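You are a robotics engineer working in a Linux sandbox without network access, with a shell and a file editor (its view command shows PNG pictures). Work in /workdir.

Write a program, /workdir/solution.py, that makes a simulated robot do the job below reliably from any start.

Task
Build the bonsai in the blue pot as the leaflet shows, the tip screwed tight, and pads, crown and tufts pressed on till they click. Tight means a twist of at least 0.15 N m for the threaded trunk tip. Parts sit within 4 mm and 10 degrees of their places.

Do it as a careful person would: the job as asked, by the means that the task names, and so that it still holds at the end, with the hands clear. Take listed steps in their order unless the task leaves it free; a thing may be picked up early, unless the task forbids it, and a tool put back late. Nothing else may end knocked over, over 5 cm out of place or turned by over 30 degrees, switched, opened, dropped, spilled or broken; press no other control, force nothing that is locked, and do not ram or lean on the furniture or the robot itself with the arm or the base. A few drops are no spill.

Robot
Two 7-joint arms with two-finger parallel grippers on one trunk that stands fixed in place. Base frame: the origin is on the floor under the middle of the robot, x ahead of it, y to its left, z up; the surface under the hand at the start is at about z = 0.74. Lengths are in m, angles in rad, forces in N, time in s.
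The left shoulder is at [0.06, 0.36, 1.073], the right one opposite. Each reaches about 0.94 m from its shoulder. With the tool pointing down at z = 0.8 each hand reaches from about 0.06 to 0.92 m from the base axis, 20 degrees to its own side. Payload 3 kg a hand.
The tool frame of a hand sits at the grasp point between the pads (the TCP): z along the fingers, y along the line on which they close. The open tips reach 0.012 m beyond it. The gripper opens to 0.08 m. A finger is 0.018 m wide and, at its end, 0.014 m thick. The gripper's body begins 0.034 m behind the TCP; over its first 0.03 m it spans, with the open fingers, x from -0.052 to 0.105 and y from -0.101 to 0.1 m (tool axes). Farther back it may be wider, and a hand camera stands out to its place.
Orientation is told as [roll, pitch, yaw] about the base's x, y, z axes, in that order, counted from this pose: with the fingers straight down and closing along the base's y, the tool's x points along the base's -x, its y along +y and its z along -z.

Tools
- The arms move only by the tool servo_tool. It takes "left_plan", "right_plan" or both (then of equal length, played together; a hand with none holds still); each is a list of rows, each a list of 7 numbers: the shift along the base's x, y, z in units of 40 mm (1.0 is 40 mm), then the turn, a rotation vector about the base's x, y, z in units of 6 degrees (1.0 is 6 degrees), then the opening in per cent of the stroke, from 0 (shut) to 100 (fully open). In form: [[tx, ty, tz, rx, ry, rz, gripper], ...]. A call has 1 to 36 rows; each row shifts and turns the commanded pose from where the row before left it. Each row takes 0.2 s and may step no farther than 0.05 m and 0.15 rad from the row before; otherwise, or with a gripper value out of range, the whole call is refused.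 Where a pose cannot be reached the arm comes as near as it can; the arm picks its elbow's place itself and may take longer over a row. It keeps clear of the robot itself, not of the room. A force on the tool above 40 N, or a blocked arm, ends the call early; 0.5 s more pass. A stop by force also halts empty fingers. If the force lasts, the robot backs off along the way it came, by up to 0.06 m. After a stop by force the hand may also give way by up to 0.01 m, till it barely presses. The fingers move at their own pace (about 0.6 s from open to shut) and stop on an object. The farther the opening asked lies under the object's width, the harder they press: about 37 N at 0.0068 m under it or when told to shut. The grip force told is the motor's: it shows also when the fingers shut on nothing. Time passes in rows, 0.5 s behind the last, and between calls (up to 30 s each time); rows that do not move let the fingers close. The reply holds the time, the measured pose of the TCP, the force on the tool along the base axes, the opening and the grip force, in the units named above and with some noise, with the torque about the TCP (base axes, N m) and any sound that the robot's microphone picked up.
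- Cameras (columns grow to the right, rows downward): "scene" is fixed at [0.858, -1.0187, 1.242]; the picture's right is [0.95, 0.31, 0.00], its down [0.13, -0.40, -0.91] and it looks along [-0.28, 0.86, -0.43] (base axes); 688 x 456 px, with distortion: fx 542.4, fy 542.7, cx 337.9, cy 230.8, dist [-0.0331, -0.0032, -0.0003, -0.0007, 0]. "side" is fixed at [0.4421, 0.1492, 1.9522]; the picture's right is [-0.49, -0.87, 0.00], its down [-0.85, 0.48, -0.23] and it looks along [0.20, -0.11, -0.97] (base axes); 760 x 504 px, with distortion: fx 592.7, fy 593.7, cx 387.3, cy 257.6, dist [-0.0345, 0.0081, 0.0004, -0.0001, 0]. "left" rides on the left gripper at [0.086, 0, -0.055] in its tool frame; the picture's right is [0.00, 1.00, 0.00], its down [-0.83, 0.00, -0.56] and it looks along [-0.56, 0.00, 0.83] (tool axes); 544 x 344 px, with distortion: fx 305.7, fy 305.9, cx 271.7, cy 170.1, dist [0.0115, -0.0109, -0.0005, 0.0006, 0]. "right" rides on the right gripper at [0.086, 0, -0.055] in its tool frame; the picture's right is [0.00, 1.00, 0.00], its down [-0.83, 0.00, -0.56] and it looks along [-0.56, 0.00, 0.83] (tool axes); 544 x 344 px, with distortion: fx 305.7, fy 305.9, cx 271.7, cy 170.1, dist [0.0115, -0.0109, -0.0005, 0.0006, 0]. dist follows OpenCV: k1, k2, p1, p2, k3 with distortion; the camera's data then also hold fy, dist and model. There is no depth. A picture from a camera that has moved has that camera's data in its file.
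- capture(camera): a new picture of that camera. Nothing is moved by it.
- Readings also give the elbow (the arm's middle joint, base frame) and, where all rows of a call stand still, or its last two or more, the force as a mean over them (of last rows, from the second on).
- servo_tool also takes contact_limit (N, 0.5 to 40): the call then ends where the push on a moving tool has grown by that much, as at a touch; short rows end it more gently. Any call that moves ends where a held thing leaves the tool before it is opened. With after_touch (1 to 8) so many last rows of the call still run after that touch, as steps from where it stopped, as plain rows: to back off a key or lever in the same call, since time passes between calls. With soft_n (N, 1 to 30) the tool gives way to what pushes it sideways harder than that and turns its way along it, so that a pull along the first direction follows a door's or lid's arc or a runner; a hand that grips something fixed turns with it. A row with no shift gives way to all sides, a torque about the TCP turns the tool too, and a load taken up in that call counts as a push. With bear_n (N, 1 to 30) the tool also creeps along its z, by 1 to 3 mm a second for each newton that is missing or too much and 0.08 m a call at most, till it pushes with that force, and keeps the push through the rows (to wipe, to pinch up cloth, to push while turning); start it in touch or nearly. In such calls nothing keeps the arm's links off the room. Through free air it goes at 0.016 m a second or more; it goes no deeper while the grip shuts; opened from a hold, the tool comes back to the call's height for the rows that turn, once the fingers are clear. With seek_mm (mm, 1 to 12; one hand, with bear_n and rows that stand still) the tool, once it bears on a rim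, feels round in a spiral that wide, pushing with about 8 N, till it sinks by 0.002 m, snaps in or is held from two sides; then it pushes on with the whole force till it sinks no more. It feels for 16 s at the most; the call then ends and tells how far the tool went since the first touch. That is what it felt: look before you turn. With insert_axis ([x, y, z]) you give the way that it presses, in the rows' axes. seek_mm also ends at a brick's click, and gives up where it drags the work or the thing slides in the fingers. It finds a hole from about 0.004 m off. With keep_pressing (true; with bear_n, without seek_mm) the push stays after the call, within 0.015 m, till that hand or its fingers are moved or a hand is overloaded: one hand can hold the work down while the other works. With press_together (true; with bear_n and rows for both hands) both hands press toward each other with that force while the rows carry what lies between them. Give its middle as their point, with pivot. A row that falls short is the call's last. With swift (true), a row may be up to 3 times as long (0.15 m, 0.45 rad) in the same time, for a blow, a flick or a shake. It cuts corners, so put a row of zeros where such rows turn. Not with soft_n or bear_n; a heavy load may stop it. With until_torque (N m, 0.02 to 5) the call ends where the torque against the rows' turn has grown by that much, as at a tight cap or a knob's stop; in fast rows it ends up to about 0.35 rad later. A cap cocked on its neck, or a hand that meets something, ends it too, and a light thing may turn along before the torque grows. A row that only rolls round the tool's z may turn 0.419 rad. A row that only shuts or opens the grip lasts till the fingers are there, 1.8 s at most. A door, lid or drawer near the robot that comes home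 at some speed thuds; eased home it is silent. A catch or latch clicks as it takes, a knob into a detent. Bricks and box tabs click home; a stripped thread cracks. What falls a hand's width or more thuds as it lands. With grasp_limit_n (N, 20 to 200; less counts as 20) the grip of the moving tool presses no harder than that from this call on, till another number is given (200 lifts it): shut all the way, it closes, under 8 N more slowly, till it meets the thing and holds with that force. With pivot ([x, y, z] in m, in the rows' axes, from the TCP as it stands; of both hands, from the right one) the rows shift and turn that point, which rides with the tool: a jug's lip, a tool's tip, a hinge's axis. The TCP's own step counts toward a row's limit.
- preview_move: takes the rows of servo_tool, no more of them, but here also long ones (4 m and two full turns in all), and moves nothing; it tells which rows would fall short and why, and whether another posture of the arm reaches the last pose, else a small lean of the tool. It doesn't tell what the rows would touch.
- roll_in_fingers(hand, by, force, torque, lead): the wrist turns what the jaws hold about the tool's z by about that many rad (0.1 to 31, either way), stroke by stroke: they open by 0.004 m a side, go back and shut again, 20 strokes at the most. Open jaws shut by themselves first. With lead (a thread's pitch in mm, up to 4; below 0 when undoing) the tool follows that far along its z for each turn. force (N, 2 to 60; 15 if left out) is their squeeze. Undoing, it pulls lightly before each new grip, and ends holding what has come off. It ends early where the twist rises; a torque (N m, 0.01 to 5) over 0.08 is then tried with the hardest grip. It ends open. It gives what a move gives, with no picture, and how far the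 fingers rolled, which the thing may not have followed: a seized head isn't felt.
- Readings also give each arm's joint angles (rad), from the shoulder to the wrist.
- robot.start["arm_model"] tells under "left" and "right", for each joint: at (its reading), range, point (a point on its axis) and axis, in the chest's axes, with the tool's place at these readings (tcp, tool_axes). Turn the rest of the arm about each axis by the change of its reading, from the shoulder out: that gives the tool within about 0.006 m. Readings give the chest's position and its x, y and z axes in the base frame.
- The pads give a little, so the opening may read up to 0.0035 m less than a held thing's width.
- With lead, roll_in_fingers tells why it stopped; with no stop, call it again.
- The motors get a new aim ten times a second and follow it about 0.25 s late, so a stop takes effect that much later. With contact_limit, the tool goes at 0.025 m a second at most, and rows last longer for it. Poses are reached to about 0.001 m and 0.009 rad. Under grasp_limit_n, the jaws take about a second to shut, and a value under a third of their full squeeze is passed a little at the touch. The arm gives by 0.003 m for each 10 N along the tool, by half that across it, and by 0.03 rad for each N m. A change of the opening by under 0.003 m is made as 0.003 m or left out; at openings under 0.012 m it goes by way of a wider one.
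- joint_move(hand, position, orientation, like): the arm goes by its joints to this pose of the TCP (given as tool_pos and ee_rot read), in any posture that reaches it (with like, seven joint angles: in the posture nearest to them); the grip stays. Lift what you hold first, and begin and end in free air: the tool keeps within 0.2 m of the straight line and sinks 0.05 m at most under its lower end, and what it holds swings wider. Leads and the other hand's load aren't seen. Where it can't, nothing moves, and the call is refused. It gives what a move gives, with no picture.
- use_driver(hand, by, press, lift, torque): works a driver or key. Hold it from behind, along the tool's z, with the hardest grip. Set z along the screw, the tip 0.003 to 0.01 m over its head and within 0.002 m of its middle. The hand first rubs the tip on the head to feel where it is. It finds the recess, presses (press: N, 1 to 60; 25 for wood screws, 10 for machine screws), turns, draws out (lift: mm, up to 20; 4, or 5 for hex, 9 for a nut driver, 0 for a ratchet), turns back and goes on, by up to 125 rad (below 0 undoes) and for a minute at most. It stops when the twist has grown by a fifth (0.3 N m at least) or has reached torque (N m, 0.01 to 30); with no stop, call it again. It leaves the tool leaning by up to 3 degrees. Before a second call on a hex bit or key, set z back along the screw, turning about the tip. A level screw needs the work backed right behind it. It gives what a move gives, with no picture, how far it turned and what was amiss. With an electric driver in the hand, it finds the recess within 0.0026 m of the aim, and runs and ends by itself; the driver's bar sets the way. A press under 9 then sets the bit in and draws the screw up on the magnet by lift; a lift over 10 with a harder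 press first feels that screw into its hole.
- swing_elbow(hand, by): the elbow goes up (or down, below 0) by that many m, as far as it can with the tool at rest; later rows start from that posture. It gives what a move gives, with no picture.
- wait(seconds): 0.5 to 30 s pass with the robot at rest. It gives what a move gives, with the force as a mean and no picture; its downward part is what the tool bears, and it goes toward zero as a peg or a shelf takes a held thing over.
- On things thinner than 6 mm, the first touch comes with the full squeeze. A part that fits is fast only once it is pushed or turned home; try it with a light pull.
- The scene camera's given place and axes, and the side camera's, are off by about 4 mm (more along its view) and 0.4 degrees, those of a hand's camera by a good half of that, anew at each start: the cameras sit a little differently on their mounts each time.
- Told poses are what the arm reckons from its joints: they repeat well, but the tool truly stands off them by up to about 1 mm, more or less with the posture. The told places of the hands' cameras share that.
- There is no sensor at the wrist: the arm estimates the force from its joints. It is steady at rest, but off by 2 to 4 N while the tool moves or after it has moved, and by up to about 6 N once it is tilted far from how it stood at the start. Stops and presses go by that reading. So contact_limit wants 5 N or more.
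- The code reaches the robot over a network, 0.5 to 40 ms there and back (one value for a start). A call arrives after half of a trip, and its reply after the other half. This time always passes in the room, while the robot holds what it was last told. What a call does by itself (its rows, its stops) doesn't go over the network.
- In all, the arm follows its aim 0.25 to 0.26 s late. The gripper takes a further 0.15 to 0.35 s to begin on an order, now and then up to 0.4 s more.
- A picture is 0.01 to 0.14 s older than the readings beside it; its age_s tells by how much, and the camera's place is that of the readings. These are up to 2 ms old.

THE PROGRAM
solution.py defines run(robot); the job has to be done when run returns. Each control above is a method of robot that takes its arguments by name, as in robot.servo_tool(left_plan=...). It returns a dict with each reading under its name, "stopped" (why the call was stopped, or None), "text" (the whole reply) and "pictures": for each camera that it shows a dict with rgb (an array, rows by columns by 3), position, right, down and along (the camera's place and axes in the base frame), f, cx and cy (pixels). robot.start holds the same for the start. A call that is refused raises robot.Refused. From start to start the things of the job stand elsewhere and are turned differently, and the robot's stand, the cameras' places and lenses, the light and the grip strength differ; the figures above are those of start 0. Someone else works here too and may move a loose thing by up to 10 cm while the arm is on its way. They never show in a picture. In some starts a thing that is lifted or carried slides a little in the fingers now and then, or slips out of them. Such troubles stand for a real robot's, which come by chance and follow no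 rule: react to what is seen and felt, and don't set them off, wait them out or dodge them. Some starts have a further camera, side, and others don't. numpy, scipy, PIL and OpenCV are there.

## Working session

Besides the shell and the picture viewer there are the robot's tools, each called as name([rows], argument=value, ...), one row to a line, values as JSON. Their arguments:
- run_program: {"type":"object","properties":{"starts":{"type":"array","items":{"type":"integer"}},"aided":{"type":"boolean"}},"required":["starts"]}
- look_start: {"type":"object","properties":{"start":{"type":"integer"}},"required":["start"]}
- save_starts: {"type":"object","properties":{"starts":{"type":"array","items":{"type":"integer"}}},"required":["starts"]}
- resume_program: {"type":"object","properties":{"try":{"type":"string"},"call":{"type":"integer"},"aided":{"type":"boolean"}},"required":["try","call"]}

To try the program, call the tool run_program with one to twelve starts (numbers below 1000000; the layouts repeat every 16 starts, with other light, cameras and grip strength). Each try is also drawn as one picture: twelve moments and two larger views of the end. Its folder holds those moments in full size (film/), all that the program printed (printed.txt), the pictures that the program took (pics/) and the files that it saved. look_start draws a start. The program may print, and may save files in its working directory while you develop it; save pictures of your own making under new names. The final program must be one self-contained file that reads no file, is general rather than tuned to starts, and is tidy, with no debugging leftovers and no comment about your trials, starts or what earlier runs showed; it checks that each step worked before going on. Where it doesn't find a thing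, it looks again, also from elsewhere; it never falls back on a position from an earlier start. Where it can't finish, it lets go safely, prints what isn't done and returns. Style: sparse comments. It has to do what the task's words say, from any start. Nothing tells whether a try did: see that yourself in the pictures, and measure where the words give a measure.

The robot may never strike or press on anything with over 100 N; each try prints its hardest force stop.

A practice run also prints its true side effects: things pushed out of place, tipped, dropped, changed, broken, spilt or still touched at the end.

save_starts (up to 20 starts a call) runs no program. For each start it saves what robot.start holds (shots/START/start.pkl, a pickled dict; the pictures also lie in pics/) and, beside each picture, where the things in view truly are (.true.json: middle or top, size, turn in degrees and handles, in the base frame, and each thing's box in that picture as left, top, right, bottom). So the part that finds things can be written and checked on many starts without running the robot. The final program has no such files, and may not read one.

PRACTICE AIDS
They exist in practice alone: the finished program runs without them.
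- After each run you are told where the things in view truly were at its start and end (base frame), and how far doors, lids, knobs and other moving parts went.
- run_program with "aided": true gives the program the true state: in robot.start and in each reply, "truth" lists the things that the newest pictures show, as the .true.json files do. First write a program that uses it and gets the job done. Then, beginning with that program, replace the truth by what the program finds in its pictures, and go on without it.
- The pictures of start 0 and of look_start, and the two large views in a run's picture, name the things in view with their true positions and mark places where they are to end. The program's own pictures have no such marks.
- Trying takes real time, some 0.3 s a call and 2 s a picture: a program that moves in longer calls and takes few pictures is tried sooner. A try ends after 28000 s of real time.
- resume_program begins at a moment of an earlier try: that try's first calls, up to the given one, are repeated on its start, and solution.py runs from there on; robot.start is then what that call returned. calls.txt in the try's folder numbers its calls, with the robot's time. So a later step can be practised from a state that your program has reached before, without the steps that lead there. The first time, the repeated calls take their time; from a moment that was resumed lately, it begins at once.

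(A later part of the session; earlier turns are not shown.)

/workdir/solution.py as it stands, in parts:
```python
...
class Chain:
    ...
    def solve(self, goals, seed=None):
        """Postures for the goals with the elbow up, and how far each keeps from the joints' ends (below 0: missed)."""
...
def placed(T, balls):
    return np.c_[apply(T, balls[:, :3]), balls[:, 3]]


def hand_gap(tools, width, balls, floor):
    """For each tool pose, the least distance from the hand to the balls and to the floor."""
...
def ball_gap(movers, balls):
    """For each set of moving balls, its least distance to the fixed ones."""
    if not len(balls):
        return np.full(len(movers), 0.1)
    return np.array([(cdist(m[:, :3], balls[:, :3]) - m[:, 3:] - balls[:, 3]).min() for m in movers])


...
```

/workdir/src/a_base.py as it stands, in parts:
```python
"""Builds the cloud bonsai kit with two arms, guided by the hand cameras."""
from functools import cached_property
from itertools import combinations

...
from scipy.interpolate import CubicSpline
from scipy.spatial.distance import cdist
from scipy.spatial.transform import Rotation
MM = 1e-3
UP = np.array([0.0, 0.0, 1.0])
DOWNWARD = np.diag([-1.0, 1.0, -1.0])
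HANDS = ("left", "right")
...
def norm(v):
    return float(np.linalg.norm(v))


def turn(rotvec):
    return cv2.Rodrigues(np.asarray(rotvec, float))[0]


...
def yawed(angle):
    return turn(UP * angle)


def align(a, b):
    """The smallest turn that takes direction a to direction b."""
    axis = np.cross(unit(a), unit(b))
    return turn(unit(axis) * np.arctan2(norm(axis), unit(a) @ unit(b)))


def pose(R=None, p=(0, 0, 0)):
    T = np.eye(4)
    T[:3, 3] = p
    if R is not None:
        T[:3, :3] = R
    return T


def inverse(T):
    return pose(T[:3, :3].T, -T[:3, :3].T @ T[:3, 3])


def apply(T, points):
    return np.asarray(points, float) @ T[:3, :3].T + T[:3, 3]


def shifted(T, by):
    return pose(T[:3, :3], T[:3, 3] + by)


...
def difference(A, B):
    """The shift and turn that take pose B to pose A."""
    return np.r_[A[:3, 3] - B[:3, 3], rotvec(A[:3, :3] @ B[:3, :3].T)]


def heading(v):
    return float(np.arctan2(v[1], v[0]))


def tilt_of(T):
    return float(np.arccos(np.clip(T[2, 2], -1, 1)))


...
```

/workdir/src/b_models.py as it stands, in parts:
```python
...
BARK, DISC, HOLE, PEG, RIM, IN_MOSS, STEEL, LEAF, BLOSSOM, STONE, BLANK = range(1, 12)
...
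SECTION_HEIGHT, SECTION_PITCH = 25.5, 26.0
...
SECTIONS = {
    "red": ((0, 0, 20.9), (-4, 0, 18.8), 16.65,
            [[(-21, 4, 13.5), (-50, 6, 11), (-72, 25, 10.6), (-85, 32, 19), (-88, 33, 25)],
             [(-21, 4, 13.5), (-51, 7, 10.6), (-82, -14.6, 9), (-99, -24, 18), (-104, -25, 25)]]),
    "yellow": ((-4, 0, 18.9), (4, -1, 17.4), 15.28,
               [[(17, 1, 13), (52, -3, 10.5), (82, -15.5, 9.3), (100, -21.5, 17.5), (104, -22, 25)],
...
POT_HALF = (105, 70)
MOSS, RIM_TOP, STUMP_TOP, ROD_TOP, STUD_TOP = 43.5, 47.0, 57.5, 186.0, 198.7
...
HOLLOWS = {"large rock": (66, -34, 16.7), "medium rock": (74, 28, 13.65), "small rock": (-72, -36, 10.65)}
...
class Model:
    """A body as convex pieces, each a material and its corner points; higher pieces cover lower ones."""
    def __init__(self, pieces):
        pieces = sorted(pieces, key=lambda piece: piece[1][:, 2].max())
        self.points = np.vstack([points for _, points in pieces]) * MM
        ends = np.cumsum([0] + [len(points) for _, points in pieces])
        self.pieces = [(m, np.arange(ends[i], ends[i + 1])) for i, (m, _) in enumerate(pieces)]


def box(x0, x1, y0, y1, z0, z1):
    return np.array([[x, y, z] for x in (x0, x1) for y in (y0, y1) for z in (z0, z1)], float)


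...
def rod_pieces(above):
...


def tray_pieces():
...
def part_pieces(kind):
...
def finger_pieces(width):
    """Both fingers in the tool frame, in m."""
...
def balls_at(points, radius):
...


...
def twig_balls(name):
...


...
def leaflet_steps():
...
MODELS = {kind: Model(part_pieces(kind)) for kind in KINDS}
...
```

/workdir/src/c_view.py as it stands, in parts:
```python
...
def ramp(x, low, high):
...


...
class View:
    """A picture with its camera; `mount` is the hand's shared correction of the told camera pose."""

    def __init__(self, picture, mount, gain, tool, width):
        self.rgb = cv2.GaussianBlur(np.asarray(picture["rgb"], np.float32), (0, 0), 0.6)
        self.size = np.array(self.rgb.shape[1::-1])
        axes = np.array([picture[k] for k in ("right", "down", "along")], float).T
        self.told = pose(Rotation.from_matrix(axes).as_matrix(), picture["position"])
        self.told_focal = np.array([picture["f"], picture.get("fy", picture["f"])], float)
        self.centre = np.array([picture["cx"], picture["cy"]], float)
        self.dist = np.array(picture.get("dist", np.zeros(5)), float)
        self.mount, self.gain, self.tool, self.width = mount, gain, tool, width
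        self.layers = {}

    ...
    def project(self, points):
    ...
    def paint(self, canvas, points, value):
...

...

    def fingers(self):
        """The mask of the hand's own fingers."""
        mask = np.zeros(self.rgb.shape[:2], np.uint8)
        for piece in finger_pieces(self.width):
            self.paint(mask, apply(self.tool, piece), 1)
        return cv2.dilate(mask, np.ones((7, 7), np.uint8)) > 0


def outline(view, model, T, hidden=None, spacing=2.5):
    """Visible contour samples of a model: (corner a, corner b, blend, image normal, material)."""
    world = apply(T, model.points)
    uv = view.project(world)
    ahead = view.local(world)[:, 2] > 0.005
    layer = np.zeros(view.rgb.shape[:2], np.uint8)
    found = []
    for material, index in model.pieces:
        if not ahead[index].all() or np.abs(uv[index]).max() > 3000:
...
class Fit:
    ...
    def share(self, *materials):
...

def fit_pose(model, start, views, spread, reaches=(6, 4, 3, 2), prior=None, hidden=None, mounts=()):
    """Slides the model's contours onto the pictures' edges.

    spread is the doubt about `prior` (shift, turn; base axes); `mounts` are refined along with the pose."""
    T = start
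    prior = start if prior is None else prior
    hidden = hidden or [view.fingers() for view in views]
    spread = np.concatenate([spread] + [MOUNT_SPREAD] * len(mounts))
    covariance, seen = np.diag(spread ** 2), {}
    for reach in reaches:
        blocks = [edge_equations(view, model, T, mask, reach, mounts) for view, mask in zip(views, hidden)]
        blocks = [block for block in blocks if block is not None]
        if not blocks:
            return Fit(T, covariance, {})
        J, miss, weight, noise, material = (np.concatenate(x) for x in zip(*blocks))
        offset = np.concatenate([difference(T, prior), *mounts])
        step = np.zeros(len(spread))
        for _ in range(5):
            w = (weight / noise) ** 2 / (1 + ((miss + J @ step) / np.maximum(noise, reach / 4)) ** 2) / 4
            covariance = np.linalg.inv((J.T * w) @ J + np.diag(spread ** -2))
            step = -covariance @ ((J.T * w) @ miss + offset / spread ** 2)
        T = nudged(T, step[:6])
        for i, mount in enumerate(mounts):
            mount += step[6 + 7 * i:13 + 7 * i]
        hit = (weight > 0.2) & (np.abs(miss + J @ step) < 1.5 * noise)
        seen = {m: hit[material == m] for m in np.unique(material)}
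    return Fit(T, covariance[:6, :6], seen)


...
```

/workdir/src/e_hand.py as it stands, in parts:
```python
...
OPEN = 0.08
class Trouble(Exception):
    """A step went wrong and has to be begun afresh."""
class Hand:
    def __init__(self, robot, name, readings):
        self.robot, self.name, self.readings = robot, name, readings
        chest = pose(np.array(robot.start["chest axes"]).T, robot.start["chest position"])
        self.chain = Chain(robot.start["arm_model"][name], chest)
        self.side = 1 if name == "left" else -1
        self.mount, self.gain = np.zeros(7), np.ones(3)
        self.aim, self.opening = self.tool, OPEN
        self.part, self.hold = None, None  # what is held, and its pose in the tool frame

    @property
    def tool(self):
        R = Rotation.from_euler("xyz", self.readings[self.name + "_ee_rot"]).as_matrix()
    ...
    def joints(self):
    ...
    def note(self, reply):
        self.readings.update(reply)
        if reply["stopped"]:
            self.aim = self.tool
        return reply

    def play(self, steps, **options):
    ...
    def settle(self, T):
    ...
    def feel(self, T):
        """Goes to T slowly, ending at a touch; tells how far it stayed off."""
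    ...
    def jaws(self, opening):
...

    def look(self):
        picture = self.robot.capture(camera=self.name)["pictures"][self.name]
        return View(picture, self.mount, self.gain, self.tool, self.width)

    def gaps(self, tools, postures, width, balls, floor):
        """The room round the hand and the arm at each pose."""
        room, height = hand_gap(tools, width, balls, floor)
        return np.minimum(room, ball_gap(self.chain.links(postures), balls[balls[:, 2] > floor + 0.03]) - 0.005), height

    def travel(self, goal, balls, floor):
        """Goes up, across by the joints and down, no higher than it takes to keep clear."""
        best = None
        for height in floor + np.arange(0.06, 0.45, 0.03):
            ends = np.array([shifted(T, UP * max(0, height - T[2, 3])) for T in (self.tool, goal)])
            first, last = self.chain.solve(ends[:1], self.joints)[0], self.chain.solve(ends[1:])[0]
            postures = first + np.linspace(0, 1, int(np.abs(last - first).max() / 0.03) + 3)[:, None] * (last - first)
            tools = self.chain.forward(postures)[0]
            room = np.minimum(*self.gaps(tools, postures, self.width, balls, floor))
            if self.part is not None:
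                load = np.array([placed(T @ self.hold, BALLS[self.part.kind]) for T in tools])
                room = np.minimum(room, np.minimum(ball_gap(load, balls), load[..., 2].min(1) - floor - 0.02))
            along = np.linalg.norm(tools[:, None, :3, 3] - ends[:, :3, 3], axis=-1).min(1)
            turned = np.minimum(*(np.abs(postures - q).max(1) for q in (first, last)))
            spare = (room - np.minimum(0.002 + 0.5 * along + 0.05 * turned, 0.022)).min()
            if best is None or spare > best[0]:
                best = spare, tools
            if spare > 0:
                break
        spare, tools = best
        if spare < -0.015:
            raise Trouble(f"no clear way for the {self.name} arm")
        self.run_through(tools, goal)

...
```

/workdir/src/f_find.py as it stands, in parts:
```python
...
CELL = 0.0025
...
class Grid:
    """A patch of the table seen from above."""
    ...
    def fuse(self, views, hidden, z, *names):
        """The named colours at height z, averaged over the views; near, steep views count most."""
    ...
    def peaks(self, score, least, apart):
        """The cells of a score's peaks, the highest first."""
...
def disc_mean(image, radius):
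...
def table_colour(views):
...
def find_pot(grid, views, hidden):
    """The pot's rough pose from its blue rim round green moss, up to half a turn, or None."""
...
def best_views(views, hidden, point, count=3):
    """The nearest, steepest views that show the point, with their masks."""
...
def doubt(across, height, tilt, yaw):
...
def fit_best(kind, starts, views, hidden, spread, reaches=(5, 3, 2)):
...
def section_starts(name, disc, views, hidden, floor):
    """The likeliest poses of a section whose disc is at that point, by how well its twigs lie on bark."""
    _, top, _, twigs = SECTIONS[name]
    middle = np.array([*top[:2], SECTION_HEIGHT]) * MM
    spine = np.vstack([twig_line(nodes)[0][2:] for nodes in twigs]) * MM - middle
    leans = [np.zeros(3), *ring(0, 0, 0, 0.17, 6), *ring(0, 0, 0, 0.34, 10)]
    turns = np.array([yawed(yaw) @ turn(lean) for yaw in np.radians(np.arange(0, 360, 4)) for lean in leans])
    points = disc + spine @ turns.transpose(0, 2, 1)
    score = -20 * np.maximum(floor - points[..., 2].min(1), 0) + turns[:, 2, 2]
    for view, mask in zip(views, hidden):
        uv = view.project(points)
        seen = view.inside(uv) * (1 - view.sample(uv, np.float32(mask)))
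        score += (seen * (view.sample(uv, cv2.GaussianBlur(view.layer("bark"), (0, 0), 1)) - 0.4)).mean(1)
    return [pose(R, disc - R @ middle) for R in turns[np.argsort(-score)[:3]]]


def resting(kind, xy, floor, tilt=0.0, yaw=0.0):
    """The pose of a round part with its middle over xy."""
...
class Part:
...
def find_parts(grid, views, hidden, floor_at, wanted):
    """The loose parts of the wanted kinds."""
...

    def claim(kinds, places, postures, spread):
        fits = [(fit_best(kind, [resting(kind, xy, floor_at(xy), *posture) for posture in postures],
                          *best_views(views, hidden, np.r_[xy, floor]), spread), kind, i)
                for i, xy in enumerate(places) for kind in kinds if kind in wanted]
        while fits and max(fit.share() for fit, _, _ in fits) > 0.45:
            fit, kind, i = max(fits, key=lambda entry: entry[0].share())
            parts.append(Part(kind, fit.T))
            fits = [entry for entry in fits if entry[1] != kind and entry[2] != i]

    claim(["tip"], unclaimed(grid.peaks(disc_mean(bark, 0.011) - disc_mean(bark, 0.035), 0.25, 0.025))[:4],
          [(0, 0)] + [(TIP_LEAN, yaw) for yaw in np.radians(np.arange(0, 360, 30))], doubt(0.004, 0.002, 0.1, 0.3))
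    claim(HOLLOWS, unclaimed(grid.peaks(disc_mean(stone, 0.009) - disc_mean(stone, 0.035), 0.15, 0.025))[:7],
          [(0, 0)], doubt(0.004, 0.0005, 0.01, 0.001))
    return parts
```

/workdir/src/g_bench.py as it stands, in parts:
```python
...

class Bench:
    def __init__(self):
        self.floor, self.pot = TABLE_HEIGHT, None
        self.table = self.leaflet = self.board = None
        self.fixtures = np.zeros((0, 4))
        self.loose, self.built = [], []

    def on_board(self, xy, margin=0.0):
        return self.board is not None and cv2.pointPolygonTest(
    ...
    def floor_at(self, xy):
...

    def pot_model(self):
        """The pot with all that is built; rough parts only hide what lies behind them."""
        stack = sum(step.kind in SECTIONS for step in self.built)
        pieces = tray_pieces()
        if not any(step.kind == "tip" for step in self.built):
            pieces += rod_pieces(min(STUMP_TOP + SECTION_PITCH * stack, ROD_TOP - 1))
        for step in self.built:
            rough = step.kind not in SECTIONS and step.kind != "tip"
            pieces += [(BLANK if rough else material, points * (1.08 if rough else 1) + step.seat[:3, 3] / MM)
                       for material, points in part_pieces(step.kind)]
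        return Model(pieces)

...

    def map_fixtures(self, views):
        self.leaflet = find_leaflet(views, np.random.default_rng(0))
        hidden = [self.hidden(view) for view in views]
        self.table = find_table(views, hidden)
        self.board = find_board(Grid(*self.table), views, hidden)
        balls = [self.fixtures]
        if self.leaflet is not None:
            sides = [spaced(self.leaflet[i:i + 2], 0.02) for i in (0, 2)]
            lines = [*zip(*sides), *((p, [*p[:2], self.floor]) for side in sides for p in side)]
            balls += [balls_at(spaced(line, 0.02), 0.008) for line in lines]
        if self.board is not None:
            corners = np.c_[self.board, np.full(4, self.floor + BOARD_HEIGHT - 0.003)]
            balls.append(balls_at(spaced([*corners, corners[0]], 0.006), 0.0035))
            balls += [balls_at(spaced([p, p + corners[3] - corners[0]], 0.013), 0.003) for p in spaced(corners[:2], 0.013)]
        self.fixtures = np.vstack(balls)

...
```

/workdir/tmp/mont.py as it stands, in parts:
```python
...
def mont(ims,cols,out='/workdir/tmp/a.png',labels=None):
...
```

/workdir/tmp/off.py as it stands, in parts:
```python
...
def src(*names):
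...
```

```bash
cd /workdir; python3 - <<'EOF'
import re
def sub(f,a,b):
    s=open('src/'+f).read(); assert s.count(a)==1,(f,a,s.count(a)); open('src/'+f,'w').write(s.replace(a,b))
sub('a_base.py','from functools import cached_property\n','from copy import copy\nfrom functools import cached_property\n')
sub('a_base.py','from scipy.spatial.distance','from scipy.optimize import linear_sum_assignment\nfrom scipy.spatial.distance')
sub('a_base.py','''def heading(v):''','''def untwisted(T, like):
    """T with its turn about its own z taken from `like`."""
    return pose(align(like[:3, 2], T[:3, 2]) @ like[:3, :3], T[:3, 3])


def facing(place, yaw=0.0, pitch=0.0):
    """A tool pose, in degrees from straight down; a negative pitch lifts the camera's side."""
    return pose(yawed(np.radians(yaw)) @ turn([0, -np.radians(pitch), 0]) @ DOWNWARD, place)


def heading(v):''')
sub('f_find.py','(0, 0), 1)) - 0.4))','(0, 0), 1)) - 0.15))')
s=open('src/f_find.py').read()
a=s.index("    def claim(kinds"); b=s.index('    claim(["tip"]')
s=s[:a]+'''    def claim(kinds, places, postures, spread):
        kinds = [kind for kind in kinds if kind in wanted]
        fits = [[fit_best(kind, [resting(kind, xy, floor_at(xy), *posture) for posture in postures],
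                          *best_views(views, hidden, np.r_[xy, floor]), spread, (6, 5, 3, 2)) for kind in kinds]
                for xy in places]
        shares = np.reshape([[fit.share() for fit in row] for row in fits], (len(places), len(kinds)))
        parts.extend(Part(kinds[k], fits[i][k].T) for i, k in zip(*linear_sum_assignment(-shares)) if shares[i, k] > 0.4)

'''+s[b:]
open('src/f_find.py','w').write(s)
sub('c_view.py','def __init__(self, picture, mount, gain, tool, width):','def __init__(self, picture, mount, gain, tool, width, load=None):')
sub('c_view.py','self.mount, self.gain, self.tool, self.width = mount, gain, tool, width\n','self.mount, self.gain, self.tool, self.width, self.load = mount, gain, tool, width, load\n')
s=open('src/c_view.py').read()
a=s.index("    def fingers(self):"); b=s.index('def outline(')
s=s[:a]+'''    def mask(self, bodies=()):
        """The pixels behind the hand's own fingers, what they hold, and the given convex bodies."""
        bodies = [*bodies, *(apply(self.tool, piece) for piece in finger_pieces(self.width))]
        if self.load is not None:
            kind, hold = self.load
            bodies += MODELS[kind].bodies(self.tool @ hold)
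        mask = np.zeros(self.rgb.shape[:2], np.uint8)
        for body in bodies:
            self.paint(mask, body, 1)
        return cv2.dilate(mask, np.ones((9, 9), np.uint8)) > 0

    def from_tool(self):
        """The same picture in the tool's frame, with the load unmasked."""
        view = copy(self)
        view.told, view.tool, view.load = inverse(self.tool) @ self.told, np.eye(4), None
        return view


'''+s[b:]
s=s.replace('[view.fingers() for view in views]','[view.mask() for view in views]')
open('src/c_view.py','w').write(s)
sub('b_models.py','''for i, (m, _) in enumerate(pieces)]
''','''for i, (m, _) in enumerate(pieces)]

    def bodies(self, T):
        return [apply(T, self.points[index]) for _, index in self.pieces]
''')
s=open('src/g_bench.py').read()
a=s.index("    def pot_model(self):"); b=s.index('    def map_fixtures(')
s=s[:a]+'''    def pot_model(self, only=None):
        """The pot with all that is built, or `only` one step's part in its own frame; the rest just hides things."""
        stack = sum(step.kind in SECTIONS for step in self.built)
        pieces = tray_pieces()
        if not any(step.kind == "tip" for step in self.built):
            pieces += rod_pieces(min(STUMP_TOP + SECTION_PITCH * stack, ROD_TOP - 1))
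        if only:
            pieces = [(BLANK, points) for _, points in pieces]
        for step in self.built:
            shown = step is only if only else step.kind in SECTIONS
            swell = 1 if shown or step.kind in SECTIONS else 1.08
            pieces += [(material if shown else BLANK, points * swell + step.seat[:3, 3] / MM)
                       for material, points in part_pieces(step.kind)]
        return Model([(material, points - (only.seat[:3, 3] / MM if only else 0)) for material, points in pieces])

    def hidden(self, view, pot=False):
        """The mask of the hand, the leaflet and, if asked, the pot."""
        bodies = []
        if self.leaflet is not None:
            bodies.append(np.vstack([self.leaflet, self.leaflet * [1, 1, 0] + UP * self.floor]))
        if pot:
            x, y = POT_HALF
            bodies += [apply(self.pot, box(-x, x, -y, y, 0, RIM_TOP) * MM), *self.pot_model().bodies(self.pot)]
        return view.mask(bodies)

'''+s[b:]
s+='''
    def free_spots(self, part, R, count=4):
        """Poses with that tilt on the bare table: roomy, and near the middle where both hands reach."""
        grid = Grid(*self.table)
        free = np.pad(np.ones(np.array(grid.xy.shape[:2]) - 2, np.uint8), 1)
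        cells = np.int32(np.clip((self.balls(part)[:, :2] - grid.low) / CELL, 0, np.array(free.shape) - 1))
        free[cells[:, 0], cells[:, 1]] = 0
        room = cv2.distanceTransform(free, cv2.DIST_L2, 5) * CELL
        places = grid.xy[::6, ::6].reshape(-1, 2)
        spots = []
        for yaw in np.arange(12) * np.pi / 6:
            T = pose(yawed(yaw) @ R)
            points = apply(T, MODELS[part.kind].points[::5])
            cells = np.int32(np.clip((places[:, None] + points[:, :2] - grid.low) / CELL, 0, np.array(free.shape) - 1))
            least = room[cells[..., 0], cells[..., 1]].min(1)
            merit = np.minimum(least, 0.05) - 0.1 * np.linalg.norm(places - STAGE, axis=1) - (least < 0.018)
            height = self.floor - apply(T, MODELS[part.kind].points)[:, 2].min()
            spots += [shifted(T, [*places[i], height]) for i in np.argsort(-merit)[:count * 3:3]]
        return np.array(spots)
'''
s=s.replace("class Bench:",'STAGE = (0.5, 0.0)\n\n\nclass Bench:')
open('src/g_bench.py','w').write(s)

sub('e_hand.py','''  # what is held, and its pose in the tool frame
''','''  # what is held, and its pose in the tool frame
        self.clicked = False
        self.camera = inverse(self.tool) @ self.view(robot.start["pictures"][name]).told
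''')
sub('e_hand.py','''        self.readings.update(reply)
''','''        self.readings.update(reply)
        self.clicked |= any(sound in str(reply.get("heard")) for sound in ("snap", "click"))
''')
sub('e_hand.py','''    def look(self):
        picture = self.robot.capture(camera=self.name)["pictures"][self.name]
        return View(picture, self.mount, self.gain, self.tool, self.width)
''','''    def press(self, force, seek=0):
        """Bears straight down, feeling round for a hole if asked."""
        options = {"seek_mm": seek} if seek else {}
        self.play([np.zeros(6)] * (3 if seek else 7), bear_n=force, insert_axis=[0, 0, -1], **options)
        self.aim = self.tool

    def view(self, picture):
        return View(picture, self.mount, self.gain, self.tool, self.width, self.part and (self.part.kind, self.hold))

    def look(self):
        return self.view(self.robot.capture(camera=self.name)["pictures"][self.name])

    def as_balls(self):
        """The hand and forearm as an obstacle to the other arm."""
        body = balls_at(apply(self.tool, [[0.02, y, z] for y in (-0.06, 0.06) for z in (-0.04, -0.12)]), 0.09)
        return np.vstack([body, self.chain.links(self.joints[None])[0]])

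    def rate(self, tools, width, balls, floor, top):
        """The cost of coming down on each pose from `top` above it: tight room and joints near their ends count."""
        room, slack = np.full((2, len(tools)), 1.0)
        alive = np.flatnonzero(hand_gap(tools, width, balls[:0], floor)[1] > 0.0012)
        for rise in (0, top, *np.arange(0.012, top, 0.018)):
            if not len(alive):
                break
            poses = tools[alive] + pose(None, UP * rise) - np.eye(4)
            room[alive] = np.minimum(room[alive], hand_gap(poses, width, balls, floor)[0])
            if rise in (0, top):
                postures, spare = self.chain.solve(poses)
                slack[alive] = np.minimum(slack[alive], spare)
                room[alive] = np.minimum(room[alive], self.arm_gap(postures, balls, floor))
            alive = alive[(room[alive] > 0.001) & (slack[alive] > 0.12)]
        cost = np.full(len(tools), np.inf)
        cost[alive] = (0.8 * ramp(room, 0.007, 0.001) + 0.1 * ramp(room, 0.03, 0) + 0.7 * ramp(slack, 0.5, 0.12))[alive]
        return cost
''')
s=open('src/e_hand.py').read()
a=s.index("    def gaps(self"); b=s.index('    def travel(')
s=s[:a]+'''    def arm_gap(self, postures, balls, floor):
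        links = self.chain.links(postures)
        return np.minimum(ball_gap(links, balls[balls[:, 2] > floor + 0.03]), links[..., 2].min(1) - floor - 0.09) - 0.005

'''+s[b:]
s=s.replace("room = np.minimum(*self.gaps(tools, postures, self.width, balls, floor))","room = np.min([*hand_gap(tools, self.width, balls, floor), self.arm_gap(postures, balls, floor)], 0)")
open('src/e_hand.py','w').write(s)
EOF
cat > src/h_plan.py <<'EOF'


# ---------------------------------------------------------------- choosing how to carry a part

# the height on a part's axis at which the pads close, and its width there, in mm
GRIPS = {"large rock": (19, 35), "medium rock": (15, 27.5), "small rock": (13, 22), "tuft": (9, 28), "pad": (9, 51.5),
         "crown": (11, 53), "tip": (10, 26), "red": (14, 41), "yellow": (14, 37.5), "blue": (14, 35),
         "white": (14, 32), "orange": (14, 29.5)}
PLAY_TO_PICK, PLAY_TO_LEAVE = 0.011, 0.005
HIGH, LOW = 0.11, 0.045  # heights to look from
YAWS = np.array([pose(yawed(yaw)) for yaw in np.radians(np.arange(0, 360, 10))])


def width_of(kind):
    return GRIPS[kind][1] * MM


def grip_point(kind):
    height = GRIPS[kind][0]
    foot, top = np.array(SECTIONS[kind][:2])[:, :2] if kind in SECTIONS else np.zeros((2, 2))
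    return np.r_[foot + (top - foot) * height / SECTION_HEIGHT, height] * MM


def holds(kind):
    """Poses of a part in the tool frame, each with its cost."""
    spins, leans = [0], (0, -15, 15, -30, 28, -45, 45, -60, 60, -75, 75, -90, 90, -105, 105)
    if kind in SECTIONS:
        # a slanted trunk would tip in jaws that close along its slant
        slant = np.subtract(*SECTIONS[kind][:2]) * [1, 1, 0]
        spins, leans = [yaw for yaw in range(36) if abs(YAWS[yaw, 1, :3] @ slant) < 1.8], (0, -15, 15, -28, -41)
    for lean in leans:
        for depth in (9.5, 7, 4.5):
            for spin in spins:
                R = turn([0, np.radians(lean), 0]) @ DOWNWARD @ YAWS[spin, :3, :3]
                cost = abs(lean) / 90 + (9.5 - depth) / 10
                if kind in SECTIONS:
                    cost += 0.1 * abs(R[1] @ slant) if lean == 0 else 0.1 * abs(YAWS[spin, 1, :3] @ slant)
                yield cost, pose(R, UP * (12 - depth) * MM - R @ grip_point(kind))


def drop_of(hold, entry):
    """How far a section is above its seat when the rod through it comes near the hand."""
    depths = np.arange(0.03, entry, 0.003)
    tools = np.array([shifted(inverse(hold), -UP * depth) for depth in depths]).reshape(-1, 4, 4)
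    blocked = depths[hand_gap(tools, OPEN, balls_at([0, 0, 0], 0.0055), 0)[0] < 0.002]
    return entry - blocked[0] + 0.003 if len(blocked) else 0.0


def equivalents(kind, T):
    """The poses that a part cannot be told from."""
    if kind in SECTIONS:
        return T[None]
    return pose(yawed(heading(T[:3, 2])) @ turn([0, tilt_of(T), 0]), T[:3, 3]) @ YAWS


class Plan:
    """A hand, how it holds the part, the part's poses when taken and when seated, and its last slide."""

    def __init__(self, cost, hand, hold, start, goal, drop):
        self.cost, self.hand, self.hold, self.start, self.goal, self.drop = cost, hand, hold, start, goal, drop


def plan_carry(hands, obstacles, floor, part, goals, entry=0.0):
    """The cheapest way to take a part to one of the goals, or None."""
    kind, width, starts = part.kind, width_of(part.kind), equivalents(part.kind, part.T)
    twigs = placed(part.T, twig_balls(kind)) if kind in SECTIONS else np.zeros((0, 4))
    options = [(cost + drop / 0.05, hold, drop) for cost, hold in holds(kind)
               for drop in [drop_of(hold, entry) if kind in SECTIONS else 0.0]]
    best = Plan(np.inf, *[None] * 5)
    for cost, hold, drop in sorted(options, key=lambda option: option[0]):
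        for hand, balls in zip(hands, obstacles):
            if cost > best.cost - 0.1:
                return best
            take = hand.rate(starts @ inverse(hold), width + PLAY_TO_PICK, np.vstack([balls, twigs]), floor, HIGH)
            if cost + take.min() < best.cost:
                tools = pose(None, UP * drop) @ goals @ inverse(hold)
                leave = hand.rate(tools, width + PLAY_TO_LEAVE, balls, floor, entry - drop + HIGH)
                total = cost + take.min() + leave.min()
                if total < best.cost:
                    best = Plan(total, hand, hold, starts[take.argmin()], goals[leave.argmin()], drop)
    return best if best.hand else None
EOF
cat > src/i_job.py <<'EOF'


# ---------------------------------------------------------------- the job

SURVEY = [(0.40, 0.42, -22), (0.58, 0.42, -18), (0.62, 0.42, 12), (0.62, 0.24, 12), (0.62, 0.08, -15), (0.40, 0.10, -22)]
SURVEY_HEIGHT = 0.34
ATTEMPTS = 5


class Builder:
    def __init__(self, robot):
        readings = dict(robot.start)
        self.hands = [Hand(robot, name, readings) for name in HANDS]
        self.bench, self.steps = Bench(), leaflet_steps()

    # -- getting about

    def other(self, hand):
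        return self.hands[hand is self.hands[0]]

    def park(self, hand):
        home = facing((0.33, hand.side * 0.48, self.bench.floor + SURVEY_HEIGHT))
        if norm(difference(hand.tool, home)) > 0.02:
            hand.travel(home, self.bench.balls(), self.bench.floor)

    def move(self, hand, goal):
        self.park(self.other(hand))
        hand.travel(goal, np.vstack([self.bench.balls(), self.other(hand).as_balls()]), self.bench.floor)

    # -- looking

    def survey(self):
        views = {hand: [] for hand in self.hands}
        for hand in self.hands:
            for x, y, pitch in SURVEY:
                self.move(hand, facing((x, hand.side * y, self.bench.floor + SURVEY_HEIGHT), 0, pitch))
                views[hand].append(hand.look())
            hand.gain[:] = 1 / table_colour(views[hand])
        return sum(views.values(), [])

    def look_round(self, hand, point, distance, count):
        """Pictures of a point from reachable poses that differ as much as they can."""
        bench, sight = self.bench, apply(hand.camera, UP * distance)
        tools = [facing((0, 0, 0), yaw, pitch) for yaw in range(0, 360, 20) for pitch in (-35, -15, 10)]
        tools = np.array([shifted(T, point - apply(T, sight)) for T in tools])
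        tools = tools[hand.rate(tools, OPEN, bench.balls() + [0, 0, 0, 0.015], bench.floor + 0.1, 0) < 0.6]
        chosen = []
        while len(chosen) < min(count, len(tools)):
            chosen.append(max(tools, key=lambda T: min(norm(difference(T, U)[3:]) for U in chosen or tools[:1])))
        views = []
        for T in sorted(chosen, key=lambda T: hand.chain.solve(T[None])[0][0, 6]):
            self.move(hand, T)
            views.append(hand.look())
        return views

    def take_stock(self):
        """Finds the pot and all loose parts afresh."""
        bench, first = self.bench, self.bench.pot is None
        views = self.survey()
        if first:
            bench.map_fixtures(views)
        if not bench.find_pot(views):
            raise Trouble("the pot was not found")
        if first:
            near = sum((self.look_round(hand, apply(bench.pot, UP * 0.08), 0.24, 4) for hand in self.hands[::-1]), [])
            bench.pot = fit_pose(bench.pot_model(), bench.pot, near, doubt(0.005, 0.003, 0.003, 0.05), (8, 6, 4, 3, 2, 2),
                                 hidden=[bench.hidden(view) for view in near],
                                 mounts=[hand.mount for hand in self.hands]).T
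            bench.floor = bench.pot[2, 3]
        bench.find_parts(views, {step.kind for step in self.steps if step not in bench.built})

    def refit_part(self, part, views):
        T, lying = part.T, tilt_of(part.T) > 0.1
        if part.kind in SECTIONS or lying:
            spread = doubt(0.004, 0.003, 0.06, 0.1)
        else:
            spread = doubt(0.004, 0.0005, 0.005, 0.001)
        fit = fit_pose(MODELS[part.kind], T, views, spread, (10, 6, 4, 3),
                       hidden=[self.bench.hidden(view, pot=True) for view in views])
        if fit.share() < 0.4:
            raise Trouble(f"the {part.kind} is not where it was")
        part.T = fit.T if part.kind in SECTIONS else untwisted(fit.T, T)

    def refit_seat(self, step, views):
        """The pose of a step's seat as these pictures show it."""
        bench, hidden = self.bench, [self.bench.hidden(view) for view in views]
        fit = fit_pose(bench.pot_model(), bench.pot, views, doubt(0.0015, 0.0004, 0.001, 0.015), (8, 5, 3, 2), hidden=hidden)
        if fit.seen and fit.share() < 0.35:
            raise Trouble("the pot is not where it was")
        bench.pot = pose(yawed(heading(fit.T[:3, 0])), [*fit.T[:2, 3], bench.floor])
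        if step.on is None:
            return fit.T @ step.seat
        fit = fit_pose(bench.pot_model(step.on), fit.T @ step.on.seat, views, doubt(0.0007, 0.0007, 0.006, 0.03),
                       (8, 5, 3, 2), hidden=hidden)
        return fit.T @ inverse(step.on.seat) @ step.seat

    def refit_hold(self, hand, view):
        """Corrects the held part's pose in the fingers."""
        kind = hand.part.kind
        spread = [0.002, 0.0004, 0.002, 0.02, 0.06, 0.02] if kind in SECTIONS else [0.001, 0.0003, 0.001, 0.01, 0.03, 0.01]
        fit = fit_pose(MODELS[kind], hand.hold, [view.from_tool()], np.array(spread), (10, 6, 4, 3))
        hand.hold = fit.T if kind in SECTIONS else untwisted(fit.T, hand.hold)

    # -- carrying

    def plan(self, part, goals, entry=0.0):
        obstacles = [self.bench.balls(part)] * 2
        return plan_carry(self.hands, obstacles, self.bench.floor, part, goals, entry)

    def take(self, part, plan):
        hand, width = plan.hand, width_of(part.kind)
        part.T, views = plan.start, []
        hand.opening = width + PLAY_TO_PICK
        self.move(hand, shifted(part.T @ inverse(plan.hold), UP * HIGH))
        for height in (LOW, 0):
            views.append(hand.look())
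            self.refit_part(part, views)
            tool = part.T @ inverse(plan.hold)
            hand.settle(shifted(tool, UP * max(height, 0.03)))
        if hand.feel(tool) > 0.003:
            raise Trouble(f"the fingers met something beside the {part.kind}")
        hand.settle(tool)
        hand.jaws(0)
        if not width - 0.006 < hand.width < width + 0.003:
            hand.jaws(width + PLAY_TO_PICK)
            raise Trouble(f"the grip missed the {part.kind}")
        hand.part, hand.hold = part, inverse(hand.tool) @ part.T
        self.bench.loose.remove(part)
        hand.rise(0.04, 0.008)

    def leave(self, hand, rise):
        hand.jaws(width_of(hand.part.kind) + PLAY_TO_LEAVE)
        hand.part = None
        hand.rise(rise, 0.01)

    def set_down(self, hand, goal):
        part, tool = hand.part, goal @ inverse(hand.hold)
        self.move(hand, shifted(tool, UP * LOW))
        hand.feel(shifted(tool, -UP * 0.001))
        part.T = hand.tool @ hand.hold
        self.bench.loose.append(part)
        self.leave(hand, LOW)

    def fetch(self, step):
        """Picks up a part for the step, by way of a free spot where one grasp won't do; returns the plan."""
        bench = self.bench
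        for _ in range(3):
            seats = equivalents(step.kind, bench.pot @ step.seat)
            parts = sorted((part for part in bench.loose if part.kind == step.kind),
                           key=lambda part: norm(part.T[:3, 3] - seats[0, :3, 3]))
            if not parts:
                raise Trouble(f"no {step.kind} was found")
            for part in parts[:3]:
                plan = self.plan(part, seats, step.entry)
                if plan:
                    self.take(part, plan)
                    return plan
            part = parts[0]
            plan = self.plan(part, bench.free_spots(part, np.eye(3))) or self.plan(
                part, bench.free_spots(part, part.T[:3, :3]))
            if not plan:
                break
            self.take(part, plan)
            self.set_down(plan.hand, plan.goal)
        raise Trouble(f"no grasp takes the {step.kind} to its place")

    # -- assembling

    def bring(self, step, plan):
        """Takes the held part to just above its entry; returns the part's pose when seated."""
        hand, views = plan.hand, []
        offset = inverse(self.bench.pot @ step.seat) @ plan.goal
        self.move(hand, shifted(plan.goal @ inverse(hand.hold), UP * (step.entry + HIGH)))
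        for height in (LOW, 0.004):
            views.append(hand.look())
            if len(views) == 1:
                self.refit_hold(hand, views[0])
                views[0].load = step.kind, hand.hold
            goal = self.refit_seat(step, views) @ offset
            hand.settle(shifted(goal @ inverse(hand.hold), UP * (step.entry + height)))
        return goal

    @staticmethod
    def lower(hand, goal, by):
        """Lowers the held part till it touches or is `by` above the goal; returns its height above the goal."""
        hand.feel(shifted(hand.aim, UP * (by - height_over(hand, goal))))
        return height_over(hand, goal)

    def seat_rock(self, hand, step, goal):
        if self.lower(hand, goal, -0.003) > 0.003:
            hand.press(9, seek=4)
        if height_over(hand, goal) > 0.003:
            raise Trouble(f"the {step.name} did not find its hollow")

    def press_on(self, hand, step, goal):
        hand.clicked = False
        self.lower(hand, goal, -0.002)
        for force in (16, 22, 28):
            if not hand.clicked:
                hand.press(force, seek=4 * (height_over(hand, goal) > 0.004))
        if not hand.clicked:
            raise Trouble(f"the {step.name} did not click")

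    def thread(self, hand, step, goal, drop):
        depth = drop or -0.002
        for _ in range(3):
            if self.lower(hand, goal, depth) < drop + 0.003:
                return
            hand.press(9, seek=3)
        raise Trouble(f"the {step.name} did not slide down the rod")

    def stand_tip(self, hand, step, goal):
        if self.lower(hand, goal, 0.003) > step.entry - 0.0025:
            hand.press(8, seek=3)
        if height_over(hand, goal) > step.entry - 0.0025:
            raise Trouble("the tip did not find the stud")

    def screw_tip(self, step):
        bench = self.bench
        part = Part("tip", shifted(bench.pot @ step.seat, UP * 0.004))
        tools = part.T @ YAWS @ inverse(pose(DOWNWARD, UP * 0.017))
        costs = [hand.rate(tools, 0.045, bench.balls(), bench.floor, HIGH) for hand in self.hands]
        hand, cost = min(zip(self.hands, costs), key=lambda pair: np.sort(pair[1])[:18].clip(0, 3).sum())
        tool = tools[cost.argmin()]
        hand.opening = 0.04
        self.move(hand, shifted(tool, UP * LOW))
        seat = self.refit_seat(step, [hand.look()])
        tool[:2, 3] = seat[:2, 3]
        hand.settle(shifted(tool, UP * 0.03))
        hand.feel(tool)
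        hand.settle(tool)
        hand.jaws(0)
        if not 0.02 < hand.width < 0.029:
            hand.jaws(0.04)
            raise Trouble("the tip is not on the stud")
        tight = 0
        for _ in range(8):
            reply = hand.note(hand.robot.roll_in_fingers(hand=hand.name, by=28, lead=1.5, torque=0.22))
            hand.aim, hand.opening = hand.tool, hand.width
            tight = tight + 1 if "twist" in str(reply["stopped"]) else 0
            if tight >= 2 and reply["fingers rolled"] < 4:
                hand.rise(LOW)
                return
        raise Trouble("the tip did not get tight")

    def do(self, step):
        plan = self.fetch(step)
        hand, goal = plan.hand, self.bring(step, plan)
        if step.kind in HOLLOWS:
            self.seat_rock(hand, step, goal)
        elif step.kind in SECTIONS:
            self.thread(hand, step, goal, plan.drop)
        elif step.kind == "tip":
            self.stand_tip(hand, step, goal)
        else:
            self.press_on(hand, step, goal)
        self.leave(hand, step.entry - plan.drop + LOW)
        self.bench.built.append(step)
        if step.kind == "tip":
            self.screw_tip(step)

    def free_hands(self):
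        """Backs both hands out and lays down what they still hold."""
        bench = self.bench
        for hand in self.hands:
            if hand.part and hand.width < width_of(hand.part.kind) - 0.008:
                hand.part = None
            if not hand.part:
                hand.jaws(max(hand.width, 0.03))
            hand.rise(max(0.0, min(0.15, bench.floor + 0.3 - hand.tool[2, 3])))
            if hand.part:
                part = hand.part
                spots = np.vstack([bench.free_spots(part, R) for R in (np.eye(3), part.T[:3, :3])])
                costs = hand.rate(spots @ inverse(hand.hold), hand.width + 0.01, bench.balls(), bench.floor, LOW)
                self.set_down(hand, spots[costs.argmin()])

    def build(self):
        fresh = False
        for step in self.steps:
            for _ in range(ATTEMPTS):
                try:
                    if not fresh:
                        self.free_hands()
                        self.take_stock()
                        fresh = True
                    self.do(step)
                    break
                except Trouble as trouble:
                    print(f"{step.name}: {trouble}")
                    fresh = False
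            else:
                break
        self.free_hands()
        for hand in self.hands:
            self.park(hand)
        missing = [step.name for step in self.steps if step not in self.bench.built]
        print("Not done: " + ", ".join(missing) if missing else "The bonsai is built.")


def height_over(hand, goal):
    return (hand.tool @ hand.hold)[2, 3] - goal[2, 3]


def run(robot):
    Builder(robot).build()
EOF
cat > tmp/mk.sh <<'EOF'
#!/bin/bash
# mk.sh [extra files]: builds solution.py
cd /workdir; cat src/[a-z]_*.py "$@" > solution.py; python3 -m py_compile solution.py && wc -l solution.py
EOF
cd tmp; python3 c1.py 32 33 34 35 36 38 39 2>&1 | cut -c1-330
```

```text
{('medium rock', 0), ('foliage pad', 0), ('small rock', 0), ('glazed pot', 0), ('large rock', 0), ('blossom tuft', 0)}
{'red': 168, 'yellow': 160, 'blue': 156, 'white': 124, 'orange': 116, 'large rock': 102, 'medium rock': 70, 'small rock': 48, 'tuft': 58, 'pad': 136, 'crown': 162, 'tip': 71} 580
32 [ 0.47 -0.67  1.05  0.6 ] pot [720.08 -37.69 740.56] -78.4 0.93 [2.92 1.95] 4271 ['cro', 'lar', 'med', 'pad', 'pad', 'pad', 'pad', 'pad', 'pad', 'pad', 'pad', 'sma', 'tip', 'tuf', 'tuf']
     tuf:4 tuf:2 pad:3 pad:2 pad:4 pad:1 pad:5 lar:3 med:1 blu:3(-0,1) sma:1 yel:2(0,1) red:2(-0,-0) whi:2(0,1) ora:1(-0,1) [(array([0.52, 0.15, 0.76]), array([-0.44, -0.83, -0.35]))]
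33 [ 0.29 -0.77  0.98  0.51] pot [ 606.63 -197.97  741.93] -111.9 0.94 [2.9  2.04] 4342 ['cro', 'lar', 'med', 'pad', 'pad', 'pad', 'pad', 'pad', 'pad', 'pad', 'pad', 'sma', 'tip', 'tuf', 'tuf']
     tuf:1 tuf:2 pad:2 pad:1 pad:7 pad:3 pad:6 lar:4 med:2 blu:1(-0,-1) sma:2 yel:2(0,1) red:2(0,0) whi:2(-1,1) ora:4(0,1) [(array([0.59, 0.09, 0.77]), array([-0.3 ,  0.95, -0.12]))]
34 [ 0.42 -0.67  1.05  0.6 ] pot [698.87 -35.71 739.53] -91.8 0.92 [2.98 2.1 ] 4318 ['cro', 'lar', 'med', 'pad', 'pad', 'pad', 'pad', 'pad', 'pad', 'pad', 'pad', 'sma', 'tip', 'tuf', 'tuf']
     tuf:4 tuf:3 pad:5 pad:3 pad:4 pad:3 pad:4 lar:5 med:3 blu:3(-0,1) sma:2 yel:3(-0,0) red:3(0,0) whi:3(-0,0) ora:4(0,0) [(array([0.63, 0.09, 0.76]), array([-0.17,  0.97, -0.14]))]
35 [ 0.42 -0.62  1.05  0.66] pot [693.79  19.8  739.77] -90.0 0.86 [2.89 2.05] 4318 ['cro', 'lar', 'med', 'pad', 'pad', 'pad', 'pad', 'pad', 'pad', 'pad', 'pad', 'sma', 'tip', 'tuf', 'tuf']
     tuf:4 tuf:3 pad:4 pad:3 pad:1 pad:3 pad:4 lar:2 med:1 blu:3(1,-1) sma:1 yel:1(0,-0) red:2(1,0) whi:2(-0,1) ora:2(-0,1) [(array([0.5 , 0.49, 0.76]), array([ 0.86, -0.28, -0.42]))]
36 [ 0.47 -0.57  1.05  0.7 ] pot [745.03  69.54 740.33] -90.0 0.89 [2.86 2.24] 4157 ['cro', 'lar', 'med', 'pad', 'pad', 'pad', 'pad', 'pad', 'pad', 'pad', 'pad', 'sma', 'tip', 'tuf', 'tuf']
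     tuf:3 tuf:2 pad:1 pad:3 pad:2 pad:4 pad:2 lar:2 med:2 blu:1(-0,-1) sma:1 yellow:MISSING red:1(0,0) whi:1(-1,2) ora:3(0,1) [(array([0.86, 0.  , 0.76]), array([ 0.  ,  0.9 , -0.43]))]
38 [ 0.42 -0.52  1.05  0.75] pot [735.77 107.95 739.27] 110.2 0.93 [3.23 2.3 ] 4183 ['cro', 'med', 'pad', 'pad', 'pad', 'pad', 'pad', 'pad', 'pad', 'pad', 'sma', 'tip', 'tuf', 'tuf']
     tuf:3 tuf:4 pad:4 pad:1 pad:3 pad:1 pad:5 large rock:MISSING med:2 blu:1(-0,0) sma:3 yel:1(0,0) red:2(0,0) whi:2(0,1) ora:1(-0,0) [(array([0.63, 0.61, 0.76]), array([ 0.97, -0.07, -0.23]))]
39 [ 0.32 -0.62  1.02  0.66] pot [589.06  16.07 739.86] -88.8 0.93 [3.15 2.07] 4319 ['cro', 'lar', 'med', 'pad', 'pad', 'pad', 'pad', 'pad', 'pad', 'pad', 'pad', 'sma', 'tip', 'tuf', 'tuf']
     tuf:3 tuf:4 pad:3 pad:4 pad:4 pad:3 pad:3 lar:6 med:3 blu:3(0,-1) sma:4 yel:3(1,-1) red:3(1,1) whi:3(1,1) ora:4(-0,1) [(array([0.71, 0.11, 0.76]), array([ 0.06,  0.98, -0.18]))]
```

```bash
cd /workdir/tmp; cat > viz.py <<'EOF'
import numpy as np,cv2
def overlay(g,view,model,T,hidden=None,size=110,k=3,centre=None):
    o=g['outline'](view,model,T,hidden,1.5)
    c=view.project(g['apply'](T,(model.points.min(0)+model.points.max(0))/2) if centre is None else centre)
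    x0,y0=(int(v) for v in np.round(np.clip(c-size/2,-size,1000)))
    im=cv2.copyMakeBorder(np.uint8(np.clip(view.rgb[...,::-1],0,255)),size,1200,size,1200,0)[y0+size:y0+2*size,x0+size:x0+2*size]
    im=cv2.resize(im,None,fx=k,fy=k,interpolation=cv2.INTER_CUBIC)
    if o is not None:
        a,b,bl,n,m=o; uv=view.project(g['apply'](T,model.points[a]+(model.points[b]-model.points[a])*bl[:,None]))
        for p in (uv-[x0,y0]+.5)*k-.5:
            if 0<=p[0]<size*k-1 and 0<=p[1]<size*k-1: im[int(p[1]+.5),int(p[0]+.5)]=(255,255,0)
    return im
EOF
cat > c3.py <<'EOF'
from off import *
from truth import truth
from viz import overlay
g=src('a_base','b_models','c_view','d_arm','f_find','g_bench'); globals().update(g)
tiles=[]
for s in (36,38):
    V=survey(g,s); views=[v for h,v in V]; mounts=[]
    for h in HANDS:
        vs=[v for hh,v in V if hh==h]; vs[0].gain[:]=1/table_colour(vs); mounts.append(vs[0].mount)
    b=Bench(); b.map_fixtures(views); b.find_pot(views)
    f=fit_pose(b.pot_model(),b.pot,views,doubt(.005,.001,.002,.05),(6,4,3,2),hidden=[b.hidden(v) for v in views],mounts=mounts); b.pot=f.T; b.floor=f.T[2,3]
    hid=[b.hidden(v,pot=True) for v in views]
    grid=Grid(b.table[0]-.005,b.table[1]-.01)
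    if s==38:
        stone=grid.fuse(views,hid,b.floor+.014,'stone')[0]
        sc=disc_mean(stone, 0.009) - disc_mean(stone, 0.035)
        for c in grid.peaks(sc, 0.15, 0.025):
            xy=grid.xy[c]; near=best_views(views,hid,np.r_[xy,b.floor])
            fs=[fit_best(k,[resting(k,xy,b.floor)],*near,doubt(0.004, 0.0005, 0.01, 0.001),(6,5,3,2)) for k in HOLLOWS]
            print(xy,sc[c].round(2),disc_mean(stone,.022)[c].round(2),[round(f.share(),2) for f in fs])
            tiles.append(overlay(g,near[0][0],MODELS['large rock'],fs[0].T,size=80))
    if s==36:
        col,bark=grid.fuse(views,hid,b.floor+.03,'yellow','bark')
        score = disc_mean(col, 15 * MM) * ramp(disc_mean(bark, 0.03), 0.02, 0.1)
        for cell in grid.peaks(score - disc_mean(col, 0.03), 0.15, 0.03)[:3]:
            disc = np.r_[grid.xy[cell], b.floor_at(grid.xy[cell]) + SECTION_HEIGHT * MM]
            near = best_views(views, hid, disc)
            st=section_starts('yellow', disc, *near, b.floor)
            f=fit_best('yellow', st, *near, doubt(0.005, 0.005, 0.2, 0.1))
            print(disc,f.share(),f.T[:3,3],[round(np.degrees(heading(T[:3,0]))) for T in st+[f.T]],[round(np.degrees(tilt_of(T))) for T in st+[f.T]])
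            tiles+=[overlay(g,v,MODELS['yellow'],f.T,size=120,k=2) for v in near[0]]
mont(tiles,5)
EOF
python3 c3.py
```

```text
[0.54 0.53 0.77] 0.25903614457831325 [0.54 0.53 0.74] [168, 164, 168, 168] [0, 0, 10, 6]
[0.5  0.02] 0.86 0.33 [0.41, 0.71, 0.6]
[0.55 0.09] 0.84 0.21 [0.17, 0.29, 0.62]
[0.59 0.18] 0.76 0.53 [0.38, 0.63, 0.35]
[0.79 0.57] 0.71 0.36 [0.29, 0.65, 0.49]
[ 0.42 -0.37] 0.18 0.13 [0.16, 0.08, 0.26]
```

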